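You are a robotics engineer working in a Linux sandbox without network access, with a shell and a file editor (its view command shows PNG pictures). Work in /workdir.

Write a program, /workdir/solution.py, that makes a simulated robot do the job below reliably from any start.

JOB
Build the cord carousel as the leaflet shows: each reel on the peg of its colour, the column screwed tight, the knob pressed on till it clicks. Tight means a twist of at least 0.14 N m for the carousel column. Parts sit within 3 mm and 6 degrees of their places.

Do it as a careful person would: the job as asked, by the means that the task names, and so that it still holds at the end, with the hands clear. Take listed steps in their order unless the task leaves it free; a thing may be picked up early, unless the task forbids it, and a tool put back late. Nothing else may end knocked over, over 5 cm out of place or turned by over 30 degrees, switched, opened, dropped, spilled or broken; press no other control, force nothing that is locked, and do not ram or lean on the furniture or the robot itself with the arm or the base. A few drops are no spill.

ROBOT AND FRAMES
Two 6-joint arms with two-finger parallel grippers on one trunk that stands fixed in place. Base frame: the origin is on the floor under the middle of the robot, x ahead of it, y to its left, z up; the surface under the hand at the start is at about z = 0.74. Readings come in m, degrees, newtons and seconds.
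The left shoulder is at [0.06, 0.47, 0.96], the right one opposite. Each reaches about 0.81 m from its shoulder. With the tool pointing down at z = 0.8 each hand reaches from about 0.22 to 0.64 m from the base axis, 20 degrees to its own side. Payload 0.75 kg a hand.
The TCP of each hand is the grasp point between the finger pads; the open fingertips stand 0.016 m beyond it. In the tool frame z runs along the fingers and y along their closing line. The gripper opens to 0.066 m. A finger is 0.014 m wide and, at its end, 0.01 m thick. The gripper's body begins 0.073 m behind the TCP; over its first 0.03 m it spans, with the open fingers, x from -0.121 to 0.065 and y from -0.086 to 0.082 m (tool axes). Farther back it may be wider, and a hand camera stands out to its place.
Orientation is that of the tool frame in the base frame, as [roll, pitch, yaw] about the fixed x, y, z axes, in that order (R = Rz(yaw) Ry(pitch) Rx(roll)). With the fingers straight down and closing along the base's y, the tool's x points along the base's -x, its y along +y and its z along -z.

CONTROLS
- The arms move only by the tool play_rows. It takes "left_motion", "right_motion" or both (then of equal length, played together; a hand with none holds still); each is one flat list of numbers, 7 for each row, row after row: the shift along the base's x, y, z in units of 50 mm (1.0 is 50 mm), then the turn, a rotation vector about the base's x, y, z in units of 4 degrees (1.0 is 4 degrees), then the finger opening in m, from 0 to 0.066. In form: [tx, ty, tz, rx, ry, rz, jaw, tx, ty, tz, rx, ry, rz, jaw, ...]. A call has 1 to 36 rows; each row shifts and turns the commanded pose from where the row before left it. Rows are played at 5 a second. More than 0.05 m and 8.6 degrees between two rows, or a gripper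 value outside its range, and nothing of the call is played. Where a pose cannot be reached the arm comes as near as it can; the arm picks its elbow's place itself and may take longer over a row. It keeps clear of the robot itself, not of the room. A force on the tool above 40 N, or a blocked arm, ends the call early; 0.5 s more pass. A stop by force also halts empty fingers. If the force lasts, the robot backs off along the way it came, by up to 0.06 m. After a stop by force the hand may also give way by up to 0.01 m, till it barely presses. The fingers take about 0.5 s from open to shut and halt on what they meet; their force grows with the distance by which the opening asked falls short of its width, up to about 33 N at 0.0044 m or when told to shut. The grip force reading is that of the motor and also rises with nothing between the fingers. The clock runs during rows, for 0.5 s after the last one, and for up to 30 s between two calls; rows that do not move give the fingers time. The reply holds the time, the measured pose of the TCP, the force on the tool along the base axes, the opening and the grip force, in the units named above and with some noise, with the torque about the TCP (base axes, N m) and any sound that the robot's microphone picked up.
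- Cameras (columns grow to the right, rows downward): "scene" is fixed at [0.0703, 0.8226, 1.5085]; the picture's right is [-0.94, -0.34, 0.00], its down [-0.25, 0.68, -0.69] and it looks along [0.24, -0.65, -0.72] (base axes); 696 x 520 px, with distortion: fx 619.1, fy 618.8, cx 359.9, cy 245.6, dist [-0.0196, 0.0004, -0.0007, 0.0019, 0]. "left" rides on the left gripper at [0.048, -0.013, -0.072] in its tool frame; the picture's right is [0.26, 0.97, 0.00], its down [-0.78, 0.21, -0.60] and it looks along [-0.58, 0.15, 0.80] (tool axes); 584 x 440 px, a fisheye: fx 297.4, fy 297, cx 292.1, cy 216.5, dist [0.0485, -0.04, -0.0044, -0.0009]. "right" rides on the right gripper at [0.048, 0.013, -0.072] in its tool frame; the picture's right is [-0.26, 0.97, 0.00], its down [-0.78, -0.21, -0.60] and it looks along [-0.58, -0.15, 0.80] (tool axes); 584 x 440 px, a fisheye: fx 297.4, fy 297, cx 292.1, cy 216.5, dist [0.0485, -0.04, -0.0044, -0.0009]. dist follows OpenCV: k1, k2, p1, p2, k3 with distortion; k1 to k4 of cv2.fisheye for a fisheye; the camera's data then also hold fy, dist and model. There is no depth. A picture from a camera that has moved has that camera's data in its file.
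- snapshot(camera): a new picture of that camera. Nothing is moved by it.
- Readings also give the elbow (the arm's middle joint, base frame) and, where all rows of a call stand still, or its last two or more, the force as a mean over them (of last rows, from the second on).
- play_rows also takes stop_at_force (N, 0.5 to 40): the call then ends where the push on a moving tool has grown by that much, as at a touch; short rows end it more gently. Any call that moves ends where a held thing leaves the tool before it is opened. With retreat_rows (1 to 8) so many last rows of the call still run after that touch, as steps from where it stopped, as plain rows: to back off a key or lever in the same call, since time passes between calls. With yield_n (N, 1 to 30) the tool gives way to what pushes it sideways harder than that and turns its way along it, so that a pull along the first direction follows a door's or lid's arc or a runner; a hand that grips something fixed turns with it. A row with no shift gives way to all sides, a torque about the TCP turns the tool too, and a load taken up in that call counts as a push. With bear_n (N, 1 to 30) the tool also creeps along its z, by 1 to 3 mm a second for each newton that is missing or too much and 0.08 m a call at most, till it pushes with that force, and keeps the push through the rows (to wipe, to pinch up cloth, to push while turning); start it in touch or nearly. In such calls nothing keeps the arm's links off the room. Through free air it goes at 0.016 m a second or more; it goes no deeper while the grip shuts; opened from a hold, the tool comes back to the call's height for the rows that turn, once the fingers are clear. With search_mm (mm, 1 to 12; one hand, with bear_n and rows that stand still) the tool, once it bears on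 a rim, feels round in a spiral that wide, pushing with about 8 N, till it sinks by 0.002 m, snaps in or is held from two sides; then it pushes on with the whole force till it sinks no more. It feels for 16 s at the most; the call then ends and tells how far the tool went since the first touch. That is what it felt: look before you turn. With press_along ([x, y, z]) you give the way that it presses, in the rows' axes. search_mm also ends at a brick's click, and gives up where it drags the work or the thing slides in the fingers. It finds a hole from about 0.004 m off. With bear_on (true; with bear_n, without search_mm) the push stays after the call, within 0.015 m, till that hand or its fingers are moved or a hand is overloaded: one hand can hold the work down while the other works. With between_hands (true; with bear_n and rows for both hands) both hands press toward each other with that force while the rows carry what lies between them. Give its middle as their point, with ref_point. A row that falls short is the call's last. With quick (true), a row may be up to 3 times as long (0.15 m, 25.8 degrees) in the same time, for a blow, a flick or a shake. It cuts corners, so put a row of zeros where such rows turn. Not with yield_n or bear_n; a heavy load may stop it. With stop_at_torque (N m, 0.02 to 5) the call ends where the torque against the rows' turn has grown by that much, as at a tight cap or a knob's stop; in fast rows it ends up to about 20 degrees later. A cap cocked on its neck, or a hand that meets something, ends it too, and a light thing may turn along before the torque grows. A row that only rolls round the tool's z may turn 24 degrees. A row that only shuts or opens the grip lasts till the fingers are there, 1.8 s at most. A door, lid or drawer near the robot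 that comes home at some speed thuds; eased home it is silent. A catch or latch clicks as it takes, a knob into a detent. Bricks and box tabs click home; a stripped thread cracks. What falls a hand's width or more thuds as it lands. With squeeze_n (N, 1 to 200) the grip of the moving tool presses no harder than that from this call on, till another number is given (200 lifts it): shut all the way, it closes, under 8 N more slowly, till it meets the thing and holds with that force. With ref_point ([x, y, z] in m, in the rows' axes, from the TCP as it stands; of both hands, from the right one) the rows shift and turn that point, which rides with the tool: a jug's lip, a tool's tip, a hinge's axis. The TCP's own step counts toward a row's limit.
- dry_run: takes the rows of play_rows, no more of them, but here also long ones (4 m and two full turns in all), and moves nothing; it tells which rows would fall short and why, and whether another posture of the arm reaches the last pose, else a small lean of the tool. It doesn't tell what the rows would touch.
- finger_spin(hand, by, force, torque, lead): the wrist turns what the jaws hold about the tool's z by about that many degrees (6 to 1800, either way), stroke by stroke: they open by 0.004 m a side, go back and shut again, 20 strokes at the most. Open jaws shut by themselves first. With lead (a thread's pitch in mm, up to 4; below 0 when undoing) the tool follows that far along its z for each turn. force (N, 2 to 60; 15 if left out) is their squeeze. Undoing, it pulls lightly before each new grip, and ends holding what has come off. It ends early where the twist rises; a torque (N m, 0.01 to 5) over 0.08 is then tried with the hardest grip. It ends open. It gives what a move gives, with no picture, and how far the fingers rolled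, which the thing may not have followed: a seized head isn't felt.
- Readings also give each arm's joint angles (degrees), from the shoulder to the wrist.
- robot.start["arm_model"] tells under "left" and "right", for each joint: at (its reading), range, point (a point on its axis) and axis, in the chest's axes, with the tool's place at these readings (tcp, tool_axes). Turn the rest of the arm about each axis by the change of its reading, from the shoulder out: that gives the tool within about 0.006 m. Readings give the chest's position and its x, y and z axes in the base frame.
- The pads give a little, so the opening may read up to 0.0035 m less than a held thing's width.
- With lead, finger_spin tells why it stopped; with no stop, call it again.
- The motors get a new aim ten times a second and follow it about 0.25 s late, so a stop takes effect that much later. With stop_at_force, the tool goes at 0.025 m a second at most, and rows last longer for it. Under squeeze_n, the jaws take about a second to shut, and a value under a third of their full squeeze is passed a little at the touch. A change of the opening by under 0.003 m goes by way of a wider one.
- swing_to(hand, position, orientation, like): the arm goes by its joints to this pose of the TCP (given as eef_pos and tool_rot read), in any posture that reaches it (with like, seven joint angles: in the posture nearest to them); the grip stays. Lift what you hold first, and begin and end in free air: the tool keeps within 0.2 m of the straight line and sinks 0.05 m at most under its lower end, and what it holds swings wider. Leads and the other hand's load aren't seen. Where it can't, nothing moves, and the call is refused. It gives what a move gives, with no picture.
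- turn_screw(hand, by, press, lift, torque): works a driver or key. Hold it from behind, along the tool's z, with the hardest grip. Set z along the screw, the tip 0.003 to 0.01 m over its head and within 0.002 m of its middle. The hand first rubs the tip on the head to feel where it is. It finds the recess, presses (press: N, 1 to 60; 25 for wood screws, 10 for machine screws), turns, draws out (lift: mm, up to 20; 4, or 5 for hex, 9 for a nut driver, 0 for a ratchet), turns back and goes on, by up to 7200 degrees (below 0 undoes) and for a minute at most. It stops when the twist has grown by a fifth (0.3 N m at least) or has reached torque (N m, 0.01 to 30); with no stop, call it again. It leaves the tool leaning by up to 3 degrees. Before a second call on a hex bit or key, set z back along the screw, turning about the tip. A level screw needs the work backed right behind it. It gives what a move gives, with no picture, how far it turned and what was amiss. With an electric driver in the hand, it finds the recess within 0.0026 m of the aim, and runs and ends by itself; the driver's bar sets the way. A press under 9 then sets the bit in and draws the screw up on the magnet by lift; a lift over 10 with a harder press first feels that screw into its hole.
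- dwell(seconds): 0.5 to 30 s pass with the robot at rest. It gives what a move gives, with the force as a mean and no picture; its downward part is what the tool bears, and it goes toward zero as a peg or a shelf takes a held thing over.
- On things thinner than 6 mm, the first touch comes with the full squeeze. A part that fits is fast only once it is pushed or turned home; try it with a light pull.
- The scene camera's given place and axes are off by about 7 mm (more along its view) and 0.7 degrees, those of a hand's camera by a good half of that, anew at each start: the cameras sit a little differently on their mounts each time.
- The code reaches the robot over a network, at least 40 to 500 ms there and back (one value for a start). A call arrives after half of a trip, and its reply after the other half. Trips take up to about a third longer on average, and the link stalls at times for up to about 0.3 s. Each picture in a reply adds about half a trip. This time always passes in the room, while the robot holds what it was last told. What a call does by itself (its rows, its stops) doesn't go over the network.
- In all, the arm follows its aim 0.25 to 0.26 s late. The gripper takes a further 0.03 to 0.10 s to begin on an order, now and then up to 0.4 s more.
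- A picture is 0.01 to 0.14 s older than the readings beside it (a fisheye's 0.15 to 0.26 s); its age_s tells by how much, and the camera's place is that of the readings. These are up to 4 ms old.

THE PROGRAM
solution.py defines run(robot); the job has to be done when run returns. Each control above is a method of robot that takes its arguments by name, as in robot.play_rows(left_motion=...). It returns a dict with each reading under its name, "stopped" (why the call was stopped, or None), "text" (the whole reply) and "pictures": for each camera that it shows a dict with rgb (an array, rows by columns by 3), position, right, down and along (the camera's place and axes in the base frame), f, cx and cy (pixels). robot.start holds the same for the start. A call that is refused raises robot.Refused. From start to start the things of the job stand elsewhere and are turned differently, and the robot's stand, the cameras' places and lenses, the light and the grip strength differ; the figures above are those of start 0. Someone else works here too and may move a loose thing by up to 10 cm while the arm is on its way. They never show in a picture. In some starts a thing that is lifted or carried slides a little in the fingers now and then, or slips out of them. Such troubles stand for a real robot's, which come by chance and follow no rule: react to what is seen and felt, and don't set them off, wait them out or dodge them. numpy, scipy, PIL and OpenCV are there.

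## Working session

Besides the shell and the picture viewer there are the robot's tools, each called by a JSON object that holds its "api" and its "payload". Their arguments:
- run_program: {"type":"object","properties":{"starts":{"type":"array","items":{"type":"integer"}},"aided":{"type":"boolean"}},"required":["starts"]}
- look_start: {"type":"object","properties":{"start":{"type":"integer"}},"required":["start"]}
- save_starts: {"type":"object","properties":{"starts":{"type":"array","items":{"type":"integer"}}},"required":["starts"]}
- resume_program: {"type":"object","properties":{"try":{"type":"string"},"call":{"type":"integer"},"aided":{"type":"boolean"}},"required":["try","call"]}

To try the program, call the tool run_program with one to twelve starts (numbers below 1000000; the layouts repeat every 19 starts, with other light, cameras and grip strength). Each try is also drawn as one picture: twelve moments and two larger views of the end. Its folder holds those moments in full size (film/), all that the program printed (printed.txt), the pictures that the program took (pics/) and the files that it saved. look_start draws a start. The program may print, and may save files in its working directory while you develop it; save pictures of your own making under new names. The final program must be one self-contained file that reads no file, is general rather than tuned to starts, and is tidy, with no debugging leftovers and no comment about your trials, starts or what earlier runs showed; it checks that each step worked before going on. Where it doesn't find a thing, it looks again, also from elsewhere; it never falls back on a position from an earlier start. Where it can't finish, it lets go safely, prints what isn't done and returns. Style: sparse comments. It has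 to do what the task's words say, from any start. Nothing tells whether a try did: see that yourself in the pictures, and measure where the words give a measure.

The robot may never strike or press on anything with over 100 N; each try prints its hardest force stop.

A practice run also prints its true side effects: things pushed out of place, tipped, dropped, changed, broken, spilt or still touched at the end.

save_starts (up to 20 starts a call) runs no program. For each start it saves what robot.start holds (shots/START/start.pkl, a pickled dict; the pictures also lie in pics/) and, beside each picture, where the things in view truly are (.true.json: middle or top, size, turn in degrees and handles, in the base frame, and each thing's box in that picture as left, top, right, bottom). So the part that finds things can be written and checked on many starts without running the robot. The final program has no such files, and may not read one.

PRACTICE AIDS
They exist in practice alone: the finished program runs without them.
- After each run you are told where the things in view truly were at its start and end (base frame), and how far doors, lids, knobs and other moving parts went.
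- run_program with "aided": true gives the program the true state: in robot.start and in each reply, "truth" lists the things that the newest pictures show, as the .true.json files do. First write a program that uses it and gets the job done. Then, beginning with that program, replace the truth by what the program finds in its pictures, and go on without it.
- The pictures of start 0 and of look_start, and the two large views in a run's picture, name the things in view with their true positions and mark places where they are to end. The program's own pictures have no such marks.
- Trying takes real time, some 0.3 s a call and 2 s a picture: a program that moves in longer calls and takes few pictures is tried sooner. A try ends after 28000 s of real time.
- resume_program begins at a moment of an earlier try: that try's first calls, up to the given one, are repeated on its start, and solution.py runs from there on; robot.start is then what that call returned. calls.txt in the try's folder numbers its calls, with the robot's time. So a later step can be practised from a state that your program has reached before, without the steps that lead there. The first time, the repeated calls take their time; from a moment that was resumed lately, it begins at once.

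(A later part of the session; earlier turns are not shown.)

{"api": "run_program", "payload": {"starts": [200,201,202,203,204,205,206,207,208,209,210,211]}}

```text
start 200: the program ran to its end; ended at 1059 s after 494 calls; force stops 0; side effects: none; picture: runs/030_start200/film.png
truly, at the start (base frame, m): carousel foot middle [0.36, 0.05, 0.775], turned -90.0 degrees; thrust ring middle [0.489, -0.027, 0.745], turned -8.0 degrees; large turntable middle [0.475, 0.348, 0.757], turned 89.0 degrees; satin cord reel middle [0.334, -0.342, 0.763], turned 71.0 degrees; satin cord reel middle [0.341, 0.181, 0.763], turned 172.0 degrees; satin cord reel middle [0.276, 0.427, 0.763], turned -88.0 degrees; satin cord reel middle [0.239, -0.367, 0.763], turned -140.0 degrees; satin cord reel middle [0.235, 0.137, 0.763], turned -72.0 degrees; small turntable middle [0.526, -0.173, 0.757], turned 89.0 degrees; satin cord reel middle [0.564, 0.069, 0.763], turned 3.0 degrees; satin cord reel middle [0.446, 0.183, 0.763], turned 20.0 degrees; satin cord reel middle [0.355, -0.183, 0.763], turned -22.0 degrees; satin cord reel middle [0.305, 0.266, 0.763], turned 38.0 degrees; satin cord reel middle [0.259, -0.201, 0.763], turned -28.0 degrees; carousel column middle [0.489, 0.092, 0.787], turned 133.0 degrees; carousel knob middle [0.275, -0.082, 0.761], turned -76.0 degrees
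truly, at the end (base frame, m): carousel foot middle [0.36, 0.05, 0.775], turned -90.0 degrees; large turntable middle [0.36, 0.05, 0.789], turned 52.0 degrees; small turntable middle [0.36, 0.05, 0.87], turned 120.0 degrees; satin cord reel middle [0.414, 0.081, 0.884], turned -9.0 degrees; satin cord reel middle [0.347, 0.111, 0.884], turned -43.0 degrees; satin cord reel middle [0.298, 0.057, 0.884], turned -6.0 degrees; satin cord reel middle [0.333, -0.007, 0.884], turned 13.0 degrees; satin cord reel middle [0.405, 0.007, 0.884], turned -77.0 degrees; carousel column middle [0.36, 0.05, 0.844], turned 119.0 degrees; carousel knob middle [0.36, 0.05, 0.899], turned -112.0 degrees
The carousel is built: reels on their pegs, column tight, knob clicked.

start 201: the program ran to its end; ended at 1044 s after 529 calls; force stops 0; side effects: none; picture: runs/030_start201/film.png
truly, at the start (base frame, m): carousel foot middle [0.352, 0.158, 0.775], turned -89.0 degrees; thrust ring middle [0.477, 0.188, 0.745], turned 167.0 degrees; large turntable middle [0.585, 0.427, 0.757], turned 10.0 degrees; satin cord reel middle [0.267, -0.144, 0.763], turned -98.0 degrees; satin cord reel middle [0.604, 0.113, 0.763], turned 45.0 degrees; satin cord reel middle [0.285, 0.544, 0.763], turned -137.0 degrees; satin cord reel middle [0.359, -0.155, 0.763], turned 11.0 degrees; satin cord reel middle [0.369, 0.419, 0.763], turned 79.0 degrees; small turntable middle [0.511, -0.156, 0.757], turned 177.0 degrees; satin cord reel middle [0.259, -0.006, 0.763], turned -94.0 degrees; satin cord reel middle [0.383, 0.299, 0.763], turned -161.0 degrees; satin cord reel middle [0.436, 0.012, 0.763], turned 18.0 degrees; satin cord reel middle [0.293, 0.294, 0.763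], turned 25.0 degrees; satin cord reel middle [0.3, -0.239, 0.763], turned 15.0 degrees; carousel column middle [0.52, 0.05, 0.787], turned 6.0 degrees; carousel knob middle [0.341, 0.003, 0.761], turned 73.0 degrees
truly, at the end (base frame, m): carousel foot middle [0.352, 0.158, 0.775], turned -89.0 degrees; large turntable middle [0.352, 0.159, 0.789], turned -35.0 degrees; satin cord reel middle [0.411, 0.179, 0.803], turned 150.0 degrees; satin cord reel middle [0.35, 0.222, 0.803], turned -1.0 degrees; satin cord reel middle [0.292, 0.176, 0.803], turned 0.0 degrees; small turntable middle [0.352, 0.158, 0.87], turned 166.0 degrees; satin cord reel middle [0.367, 0.219, 0.884], turned -62.0 degrees; satin cord reel middle [0.299, 0.192, 0.884], turned 145.0 degrees; satin cord reel middle [0.303, 0.119, 0.884], turned 23.0 degrees; satin cord reel middle [0.374, 0.1, 0.884], turned -96.0 degrees; satin cord reel middle [0.414, 0.163, 0.884], turned 28.0 degrees; carousel knob middle [0.352, 0.158, 0.899], turned 142.0 degrees
The carousel is built: reels on their pegs, column tight, knob clicked.

start 202: the program ran to its end; ended at 883 s after 502 calls; force stops 0; side effects: none; picture: runs/030_start202/film.png
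truly, at the start (base frame, m): carousel foot middle [0.396, 0.136, 0.775], turned -97.0 degrees; thrust ring middle [0.533, 0.073, 0.745], turned -52.0 degrees; large turntable middle [0.548, 0.369, 0.757], turned -1.0 degrees; satin cord reel middle [0.24, 0.197, 0.763], turned 118.0 degrees; satin cord reel middle [0.26, 0.288, 0.763], turned -62.0 degrees; satin cord reel middle [0.264, 0.467, 0.763], turned -168.0 degrees; satin cord reel middle [0.514, -0.226, 0.763], turned -33.0 degrees; satin cord reel middle [0.4, 0.543, 0.763], turned -109.0 degrees; small turntable middle [0.414, -0.075, 0.757], turned -96.0 degrees; satin cord reel middle [0.371, 0.326, 0.763], turned 56.0 degrees; satin cord reel middle [0.366, 0.455, 0.763], turned -65.0 degrees; satin cord reel middle [0.37, -0.279, 0.763], turned -128.0 degrees; satin cord reel middle [0.261, 0.385, 0.763], turned 27.0 degrees; satin cord reel middle [0.253, -0.001, 0.763], turned 139.0 degrees; carousel column middle [0.613, 0.151, 0.787], turned 25.0 degrees; carousel knob middle [0.543, 0.2, 0.761], turned -106.0 degrees
truly, at the end (base frame, m): carousel foot middle [0.396, 0.136, 0.775], turned -97.0 degrees; large turntable middle [0.396, 0.136, 0.789], turned -36.0 degrees; satin cord reel middle [0.455, 0.156, 0.803], turned 130.0 degrees; satin cord reel middle [0.396, 0.199, 0.803], turned 30.0 degrees; satin cord reel middle [0.336, 0.155, 0.803], turned 155.0 degrees; small turntable middle [0.396, 0.136, 0.87], turned -86.0 degrees; satin cord reel middle [0.334, 0.131, 0.884], turned 26.0 degrees; satin cord reel middle [0.382, 0.075, 0.884], turned -114.0 degrees; satin cord reel middle [0.45, 0.103, 0.884], turned -68.0 degrees; satin cord reel middle [0.444, 0.177, 0.884],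 turned 11.0 degrees; satin cord reel middle [0.372, 0.195, 0.884], turned -171.0 degrees; carousel knob middle [0.396, 0.136, 0.899], turned -133.0 degrees
The carousel is built: reels on their pegs, column tight, knob clicked.

start 203: the program ran to its end; ended at 1066 s after 520 calls; force stops 0; side effects: none; picture: runs/030_start203/film.png
truly, at the start (base frame, m): carousel foot middle [0.378, -0.025, 0.775], turned -98.0 degrees; thrust ring middle [0.562, 0.032, 0.745], turned -63.0 degrees; large turntable middle [0.591, 0.21, 0.757], turned -5.0 degrees; satin cord reel middle [0.587, -0.099, 0.763], turned 67.0 degrees; satin cord reel middle [0.311, 0.168, 0.763], turned -35.0 degrees; satin cord reel middle [0.512, 0.39, 0.763], turned -17.0 degrees; satin cord reel middle [0.39, -0.398, 0.763], turned 16.0 degrees; satin cord reel middle [0.423, 0.205, 0.763], turned 10.0 degrees; small turntable middle [0.556, -0.349, 0.757], turned 176.0 degrees; satin cord reel middle [0.311, -0.165, 0.763], turned 36.0 degrees; satin cord reel middle [0.373, 0.306, 0.763], turned -36.0 degrees; satin cord reel middle [0.409, -0.286, 0.763], turned -10.0 degrees; satin cord reel middle [0.428, 0.433, 0.763], turned 43.0 degrees; satin cord reel middle [0.295, -0.344, 0.763], turned -131.0 degrees; carousel column middle [0.39, -0.152, 0.787], turned -175.0 degrees; carousel knob middle [0.412, 0.126, 0.761], turned 15.0 degrees
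truly, at the end (base frame, m): carousel foot middle [0.378, -0.026, 0.775], turned -99.0 degrees; large turntable middle [0.378, -0.026, 0.789], turned -38.0 degrees; satin cord reel middle [0.339, -0.076, 0.803], turned 85.0 degrees; satin cord reel middle [0.413, -0.078, 0.803], turned -66.0 degrees; satin cord reel middle [0.438, -0.009, 0.803], turned -61.0 degrees; satin cord reel middle [0.38, 0.037, 0.803], turned 50.0 degrees; satin cord reel middle [0.319, -0.005, 0.803], turned -41.0 degrees; small turntable middle [0.378, -0.026, 0.87], turned -141.0 degrees; satin cord reel middle [0.339, 0.023, 0.884], turned 71.0 degrees; satin cord reel middle [0.319, -0.048, 0.884], turned -70.0 degrees; satin cord reel middle [0.381, -0.088, 0.884], turned -10.0 degrees; satin cord reel middle [0.438, -0.043, 0.884], turned -40.0 degrees; satin cord reel middle [0.412, 0.027, 0.884], turned -92.0 degrees; carousel knob middle [0.378, -0.026, 0.899], turned 86.0 degrees
The carousel is built: reels on their pegs, column tight, knob clicked.

start 204: the program ran to its end; ended at 1050 s after 566 calls; force stops 0; side effects: none; picture: runs/030_start204/film.png
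truly, at the start (base frame, m): carousel foot middle [0.46, 0.15, 0.775], turned -90.0 degrees; thrust ring middle [0.451, 0.427, 0.745], turned 49.0 degrees; large turntable middle [0.65, 0.421, 0.757], turned 91.0 degrees; satin cord reel middle [0.339, 0.069, 0.763], turned -178.0 degrees; satin cord reel middle [0.356, 0.316, 0.763], turned 79.0 degrees; satin cord reel middle [0.387, 0.516, 0.763], turned -171.0 degrees; satin cord reel middle [0.465, -0.256, 0.763], turned 155.0 degrees; satin cord reel middle [0.454, 0.321, 0.763], turned -171.0 degrees; small turntable middle [0.612, -0.069, 0.757], turned 95.0 degrees; satin cord reel middle [0.35, -0.056, 0.763], turned -171.0 degrees; satin cord reel middle [0.471, 0.565, 0.763], turned -119.0 degrees; satin cord reel middle [0.462, -0.06, 0.763], turned 88.0 degrees; satin cord reel middle [0.364, 0.403, 0.763], turned -170.0 degrees; satin cord reel middle [0.452, -0.172, 0.763], turned 145.0 degrees; carousel column middle [0.6, 0.152, 0.787], turned -141.0 degrees; carousel knob middle [0.572, 0.245, 0.761], turned -6.0 degrees
truly, at the end (base frame, m): large turntable middle [0.46, 0.15, 0.789], turned 59.0 degrees; satin cord reel middle [0.507, 0.191, 0.803], turned 76.0 degrees; small turntable middle [0.46, 0.15, 0.87], turned 105.0 degrees; satin cord reel middle [0.52, 0.166, 0.884], turned -143.0 degrees; satin cord reel middle [0.463, 0.212, 0.884], turned -166.0 degrees; satin cord reel middle [0.401, 0.173, 0.884], turned -148.0 degrees; satin cord reel middle [0.42, 0.102, 0.884], turned 156.0 degrees; satin cord reel middle [0.494, 0.098, 0.884], turned 146.0 degrees; carousel knob middle [0.46, 0.15, 0.899], turned -165.0 degrees
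The carousel is built: reels on their pegs, column tight, knob clicked.

start 205: the program ran to its end; ended at 1037 s after 528 calls; force stops 0; side effects: none; picture: runs/030_start205/film.png
truly, at the start (base frame, m): carousel foot middle [0.41, 0.15, 0.775], turned -90.0 degrees; thrust ring middle [0.524, 0.104, 0.745], turned -94.0 degrees; large turntable middle [0.503, 0.377, 0.757], turned -92.0 degrees; satin cord reel middle [0.293, -0.092, 0.763], turned -151.0 degrees; satin cord reel middle [0.336, 0.292, 0.763], turned -164.0 degrees; satin cord reel middle [0.294, 0.54, 0.763], turned -173.0 degrees; satin cord reel middle [0.375, -0.146, 0.763], turned 174.0 degrees; satin cord reel middle [0.287, 0.154, 0.763], turned -160.0 degrees; small turntable middle [0.562, -0.152, 0.757], turned -3.0 degrees; satin cord reel middle [0.409, 0.019, 0.763], turned -3.0 degrees; satin cord reel middle [0.41, 0.563, 0.763], turned -169.0 degrees; satin cord reel middle [0.485, 0.008, 0.763], turned -8.0 degrees; satin cord reel middle [0.331, 0.438, 0.763], turned -37.0 degrees; satin cord reel middle [0.29, 0.002, 0.763], turned -176.0 degrees; carousel column middle [0.539, 0.212, 0.787], turned 180.0 degrees; carousel knob middle [0.599, 0.068, 0.761], turned 5.0 degrees
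truly, at the end (base frame, m): carousel foot middle [0.41, 0.15, 0.775], turned -90.0 degrees; large turntable middle [0.41, 0.15, 0.789], turned -116.0 degrees; satin cord reel middle [0.353, 0.177, 0.803], turned -128.0 degrees; satin cord reel middle [0.471, 0.161, 0.803], turned 160.0 degrees; satin cord reel middle [0.418, 0.212, 0.803], turned -140.0 degrees; small turntable middle [0.41, 0.15, 0.87], turned -3.0 degrees; satin cord reel middle [0.407, 0.086, 0.884], turned -17.0 degrees; satin cord reel middle [0.468, 0.128, 0.884], turned 159.0 degrees; satin cord reel middle [0.449, 0.199, 0.884], turned -4.0 degrees; satin cord reel middle [0.376, 0.202, 0.884], turned -56.0 degrees; satin cord reel middle [0.349, 0.133, 0.884], turned -162.0 degrees; carousel knob middle [0.41, 0.15, 0.899], turned 12.0 degrees
The carousel is built: reels on their pegs, column tight, knob clicked.

start 206: the program ran to its end; ended at 519 s after 244 calls; force stops 0; side effects: none; picture: runs/030_start206/film.png
truly, at the start (base frame, m): carousel foot middle [0.373, -0.004, 0.775], turned 179.0 degrees; thrust ring middle [0.353, 0.186, 0.745], turned 94.0 degrees; large turntable middle [0.522, 0.241, 0.757], turned 88.0 degrees; satin cord reel middle [0.334, -0.15, 0.763], turned -85.0 degrees; satin cord reel middle [0.271, 0.148, 0.763], turned -75.0 degrees; satin cord reel middle [0.22, 0.374, 0.763], turned 23.0 degrees; satin cord reel middle [0.259, -0.419, 0.763], turned -124.0 degrees; satin cord reel middle [0.325, 0.42, 0.763], turned -11.0 degrees; small turntable middle [0.581, -0.272, 0.757], turned 93.0 degrees; satin cord reel middle [0.265, -0.137, 0.763], turned -85.0 degrees; satin cord reel middle [0.361, 0.315,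 0.763], turned 131.0 degrees; satin cord reel middle [0.317, -0.308, 0.763], turned -130.0 degrees; satin cord reel middle [0.283, 0.247, 0.763], turned -92.0 degrees; satin cord reel middle [0.414, -0.347, 0.763], turned -25.0 degrees; carousel column middle [0.247, -0.029, 0.787], turned -150.0 degrees; carousel knob middle [0.515, -0.077, 0.761], turned 10.0 degrees
truly, at the end (base frame, m): carousel foot middle [0.373, -0.004, 0.775], turned 179.0 degrees; large turntable middle [0.373, -0.004, 0.789], turned 61.0 degrees; satin cord reel middle [0.428, -0.034, 0.803], turned -69.0 degrees; satin cord reel middle [0.419, 0.039, 0.803], turned -63.0 degrees; satin cord reel middle [0.347, 0.053, 0.803], turned 36.0 degrees; satin cord reel middle [0.311, -0.012, 0.803], turned -51.0 degrees; satin cord reel middle [0.361, -0.066, 0.803], turned -1.0 degrees; small turntable middle [0.581, -0.272, 0.757], turned 93.0 degrees; satin cord reel middle [0.265, -0.137, 0.763], turned -85.0 degrees; satin cord reel middle [0.361, 0.315, 0.763], turned 131.0 degrees; satin cord reel middle [0.317, -0.308, 0.763], turned -130.0 degrees; satin cord reel middle [0.283, 0.247, 0.763], turned -92.0 degrees; satin cord reel middle [0.414, -0.347, 0.763], turned -25.0 degrees; carousel column middle [0.216, 0.022, 0.758], turned -150.0 degrees; carousel knob middle [0.515, -0.077, 0.761], turned 10.0 degrees
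Stopped because there is no way to move the column. Not done: column, tightening the column, small turntable, green reel, teal reel, blue reel, purple reel, black reel, knob.

start 207: the program ran to its end; ended at 1137 s after 680 calls; force stops 0; side effects: none; picture: runs/030_start207/film.png
truly, at the start (base frame, m): carousel foot middle [0.492, 0.017, 0.775], turned -95.0 degrees; thrust ring middle [0.624, 0.042, 0.745], turned -154.0 degrees; large turntable middle [0.578, 0.241, 0.757], turned -72.0 degrees; satin cord reel middle [0.356, -0.161, 0.763], turned -74.0 degrees; satin cord reel middle [0.348, 0.168, 0.763], turned 88.0 degrees; satin cord reel middle [0.406, 0.357, 0.763], turned 71.0 degrees; satin cord reel middle [0.496, -0.284, 0.763], turned 35.0 degrees; satin cord reel middle [0.365, 0.457, 0.763], turned -107.0 degrees; small turntable middle [0.644, -0.188, 0.757], turned 1.0 degrees; satin cord reel middle [0.356, -0.036, 0.763], turned 133.0 degrees; satin cord reel middle [0.542, 0.449, 0.763], turned 123.0 degrees; satin cord reel middle [0.436, -0.173, 0.763], turned 21.0 degrees; satin cord reel middle [0.367, 0.277, 0.763], turned 32.0 degrees; satin cord reel middle [0.409, -0.253, 0.763], turned -9.0 degrees; carousel column middle [0.326, 0.102, 0.787], turned -159.0 degrees; carousel knob middle [0.412, 0.199, 0.761], turned 29.0 degrees
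truly, at the end (base frame, m): carousel foot middle [0.491, 0.017, 0.775], turned -95.0 degrees; large turntable middle [0.491, 0.017, 0.789], turned -97.0 degrees; satin cord reel middle [0.43, 0.025, 0.803], turned -61.0 degrees; satin cord reel middle [0.464, -0.04, 0.803], turned 117.0 degrees; satin cord reel middle [0.537, -0.026, 0.803], turned -22.0 degrees; satin cord reel middle [0.547, 0.047, 0.803], turned 84.0 degrees; satin cord reel middle [0.48, 0.078, 0.803], turned -113.0 degrees; small turntable middle [0.491, 0.016, 0.87], turned 3.0 degrees; satin cord reel middle [0.495, -0.046, 0.884], turned 125.0 degrees; satin cord reel middle [0.552, -0.001, 0.884], turned 36.0 degrees; satin cord reel middle [0.526, 0.069, 0.884], turned 14.0 degrees; satin cord reel middle [0.453, 0.065, 0.884], turned 22.0 degrees; satin cord reel middle [0.433, -0.006, 0.884], turned 35.0 degrees; carousel knob middle [0.491, 0.017, 0.899], turned -15.0 degrees
The carousel is built: reels on their pegs, column tight, knob clicked.

start 208: the program ran to its end; ended at 1118 s after 559 calls; force stops 0; side effects: none; picture: runs/030_start208/film.png
truly, at the start (base frame, m): carousel foot middle [0.369, 0.09, 0.775], turned -88.0 degrees; thrust ring middle [0.498, 0.112, 0.745], turned -110.0 degrees; large turntable middle [0.488, 0.316, 0.757], turned -79.0 degrees; satin cord reel middle [0.247, -0.067, 0.763], turned 174.0 degrees; satin cord reel middle [0.312, 0.231, 0.763], turned 158.0 degrees; satin cord reel middle [0.251, 0.493, 0.763], turned 71.0 degrees; satin cord reel middle [0.27, -0.323, 0.763], turned -34.0 degrees; satin cord reel middle [0.235, 0.129, 0.763], turned -150.0 degrees; small turntable middle [0.51, -0.129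, 0.757], turned -160.0 degrees; satin cord reel middle [0.331, -0.089, 0.763], turned -178.0 degrees; satin cord reel middle [0.349, 0.516, 0.763], turned -164.0 degrees; satin cord reel middle [0.234, 0.04, 0.763], turned 28.0 degrees; satin cord reel middle [0.307, 0.371, 0.763], turned 10.0 degrees; satin cord reel middle [0.264, -0.232, 0.763], turned -96.0 degrees; carousel column middle [0.493, 0.036, 0.787], turned -107.0 degrees; carousel knob middle [0.597, 0.151, 0.761], turned -53.0 degrees
truly, at the end (base frame, m): carousel foot middle [0.369, 0.089, 0.775], turned -88.0 degrees; large turntable middle [0.369, 0.089, 0.789], turned -115.0 degrees; satin cord reel middle [0.43, 0.101, 0.803], turned -72.0 degrees; satin cord reel middle [0.376, 0.151, 0.803], turned -169.0 degrees; small turntable middle [0.369, 0.09, 0.87], turned -136.0 degrees; satin cord reel middle [0.325, 0.134, 0.884], turned -165.0 degrees; satin cord reel middle [0.313, 0.062, 0.884], turned 132.0 degrees; satin cord reel middle [0.377, 0.028, 0.884], turned -8.0 degrees; satin cord reel middle [0.43, 0.079, 0.884], turned 23.0 degrees; satin cord reel middle [0.397, 0.145, 0.884], turned -8.0 degrees; carousel knob middle [0.369, 0.089, 0.899], turned -73.0 degrees
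The carousel is built: reels on their pegs, column tight, knob clicked.

start 209: the program ran to its end; ended at 989 s after 544 calls; force stops 1, the hardest at 40 N; side effects: none; picture: runs/030_start209/film.png
truly, at the start (base frame, m): carousel foot middle [0.386, 0.118, 0.775], turned -91.0 degrees; thrust ring middle [0.475, 0.237, 0.745], turned -86.0 degrees; large turntable middle [0.496, 0.386, 0.757], turned -86.0 degrees; satin cord reel middle [0.257, -0.069, 0.763], turned -79.0 degrees; satin cord reel middle [0.278, 0.247, 0.763], turned -69.0 degrees; satin cord reel middle [0.241, 0.457, 0.763], turned 102.0 degrees; satin cord reel middle [0.314, -0.225, 0.763], turned -141.0 degrees; satin cord reel middle [0.345, 0.37, 0.763], turned 70.0 degrees; small turntable middle [0.486, -0.126, 0.757], turned -5.0 degrees; satin cord reel middle [0.26, 0.082, 0.763], turned -88.0 degrees; satin cord reel middle [0.41, 0.541, 0.763], turned 147.0 degrees; satin cord reel middle [0.261, 0.161, 0.763], turned 89.0 degrees; satin cord reel middle [0.261, 0.327, 0.763], turned 13.0 degrees; satin cord reel middle [0.341, -0.077, 0.763], turned 74.0 degrees; carousel column middle [0.553, 0.215, 0.787], turned -92.0 degrees; carousel knob middle [0.594, 0.096, 0.761], turned -56.0 degrees
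truly, at the end (base frame, m): large turntable middle [0.386, 0.118, 0.789], turned -122.0 degrees; satin cord reel middle [0.448, 0.124, 0.803], turned -118.0 degrees; satin cord reel middle [0.4, 0.18, 0.803], turned 61.0 degrees; small turntable middle [0.385, 0.118, 0.87], turned 38.0 degrees; satin cord reel middle [0.424, 0.069, 0.884], turned -126.0 degrees; satin cord reel middle [0.444, 0.14, 0.884], turned 80.0 degrees; satin cord reel middle [0.383, 0.181, 0.884], turned 78.0 degrees; satin cord reel middle [0.325, 0.136, 0.884], turned -30.0 degrees; satin cord reel middle [0.35, 0.067, 0.884], turned 82.0 degrees; carousel knob middle [0.386, 0.118, 0.899], turned -68.0 degrees
The carousel is built: reels on their pegs, column tight, knob clicked.

start 210: the program ran to its end; ended at 1043 s after 552 calls; force stops 0; side effects: none; picture: runs/030_start210/film.png
truly, at the start (base frame, m): carousel foot middle [0.424, 0.082, 0.775], turned -89.0 degrees; thrust ring middle [0.297, 0.001, 0.745], turned 82.0 degrees; large turntable middle [0.545, 0.31, 0.757], turned -70.0 degrees; satin cord reel middle [0.273, -0.202, 0.763], turned 155.0 degrees; satin cord reel middle [0.326, 0.234, 0.763], turned -39.0 degrees; satin cord reel middle [0.327, 0.443, 0.763], turned -60.0 degrees; satin cord reel middle [0.427, -0.286, 0.763], turned -40.0 degrees; satin cord reel middle [0.395, 0.32, 0.763], turned 70.0 degrees; small turntable middle [0.573, -0.182, 0.757], turned -94.0 degrees; satin cord reel middle [0.408, -0.183, 0.763], turned 172.0 degrees; satin cord reel middle [0.439, 0.485, 0.763], turned -18.0 degrees; satin cord reel middle [0.34, -0.09, 0.763], turned 140.0 degrees; satin cord reel middle [0.304, 0.358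, 0.763], turned 30.0 degrees; satin cord reel middle [0.314, -0.301, 0.763], turned -61.0 degrees; carousel column middle [0.615, -0.012, 0.787], turned -134.0 degrees; carousel knob middle [0.633, 0.145, 0.761], turned 4.0 degrees
truly, at the end (base frame, m): carousel foot middle [0.422, 0.082, 0.775], turned -90.0 degrees; large turntable middle [0.422, 0.083, 0.789], turned -101.0 degrees; satin cord reel middle [0.36, 0.094, 0.803], turned 137.0 degrees; satin cord reel middle [0.479, 0.109, 0.803], turned 8.0 degrees; satin cord reel middle [0.414, 0.144, 0.803], turned 74.0 degrees; small turntable middle [0.422, 0.082, 0.87], turned -79.0 degrees; satin cord reel middle [0.36, 0.071, 0.884], turned -168.0 degrees; satin cord reel middle [0.415, 0.021, 0.884], turned -72.0 degrees; satin cord reel middle [0.479, 0.056, 0.884], turned 146.0 degrees; satin cord reel middle [0.466, 0.128, 0.884], turned 14.0 degrees; satin cord reel middle [0.392, 0.138, 0.884], turned 11.0 degrees; carousel knob middle [0.422, 0.082, 0.899], turned -14.0 degrees
The carousel is built: reels on their pegs, column tight, knob clicked.

start 211: the program ran to its end; ended at 1257 s after 614 calls; force stops 0; side effects: none; picture: runs/030_start211/film.png
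truly, at the start (base frame, m): carousel foot middle [0.299, -0.031, 0.775], turned 1.0 degrees; thrust ring middle [0.359, 0.099, 0.745], turned 107.0 degrees; large turntable middle [0.557, 0.267, 0.757], turned -81.0 degrees; satin cord reel middle [0.283, -0.346, 0.763], turned 102.0 degrees; satin cord reel middle [0.241, 0.31, 0.763], turned -103.0 degrees; satin cord reel middle [0.363, 0.432, 0.763], turned -12.0 degrees; satin cord reel middle [0.266, -0.173, 0.763], turned -8.0 degrees; satin cord reel middle [0.441, 0.04, 0.763], turned 5.0 degrees; small turntable middle [0.442, -0.309, 0.757], turned 161.0 degrees; satin cord reel middle [0.423, -0.046, 0.763], turned -93.0 degrees; satin cord reel middle [0.379, 0.283, 0.763], turned -39.0 degrees; satin cord reel middle [0.586, -0.037, 0.763], turned -87.0 degrees; satin cord reel middle [0.388, 0.185, 0.763], turned -68.0 degrees; satin cord reel middle [0.273, -0.264, 0.763], turned 68.0 degrees; carousel column middle [0.519, -0.134, 0.787], turned -49.0 degrees; carousel knob middle [0.556, 0.069, 0.761], turned 124.0 degrees
truly, at the end (base frame, m): carousel foot middle [0.299, -0.031, 0.775], turned 1.0 degrees; large turntable middle [0.299, -0.031, 0.789], turned -127.0 degrees; satin cord reel middle [0.249, 0.006, 0.803], turned 102.0 degrees; satin cord reel middle [0.317, -0.091, 0.803], turned -117.0 degrees; satin cord reel middle [0.362, -0.032, 0.803], turned -11.0 degrees; satin cord reel middle [0.32, 0.028, 0.803], turned -31.0 degrees; small turntable middle [0.299, -0.031, 0.87], turned -151.0 degrees; satin cord reel middle [0.268, 0.023, 0.884], turned -39.0 degrees; satin cord reel middle [0.237, -0.043, 0.884], turned -81.0 degrees; satin cord reel middle [0.291, -0.094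, 0.884], turned -45.0 degrees; satin cord reel middle [0.355, -0.058, 0.884], turned -28.0 degrees; satin cord reel middle [0.341, 0.015, 0.884], turned 81.0 degrees; carousel knob middle [0.299, -0.031, 0.899], turned 103.0 degrees
The carousel is built: reels on their pegs, column tight, knob clicked.
```

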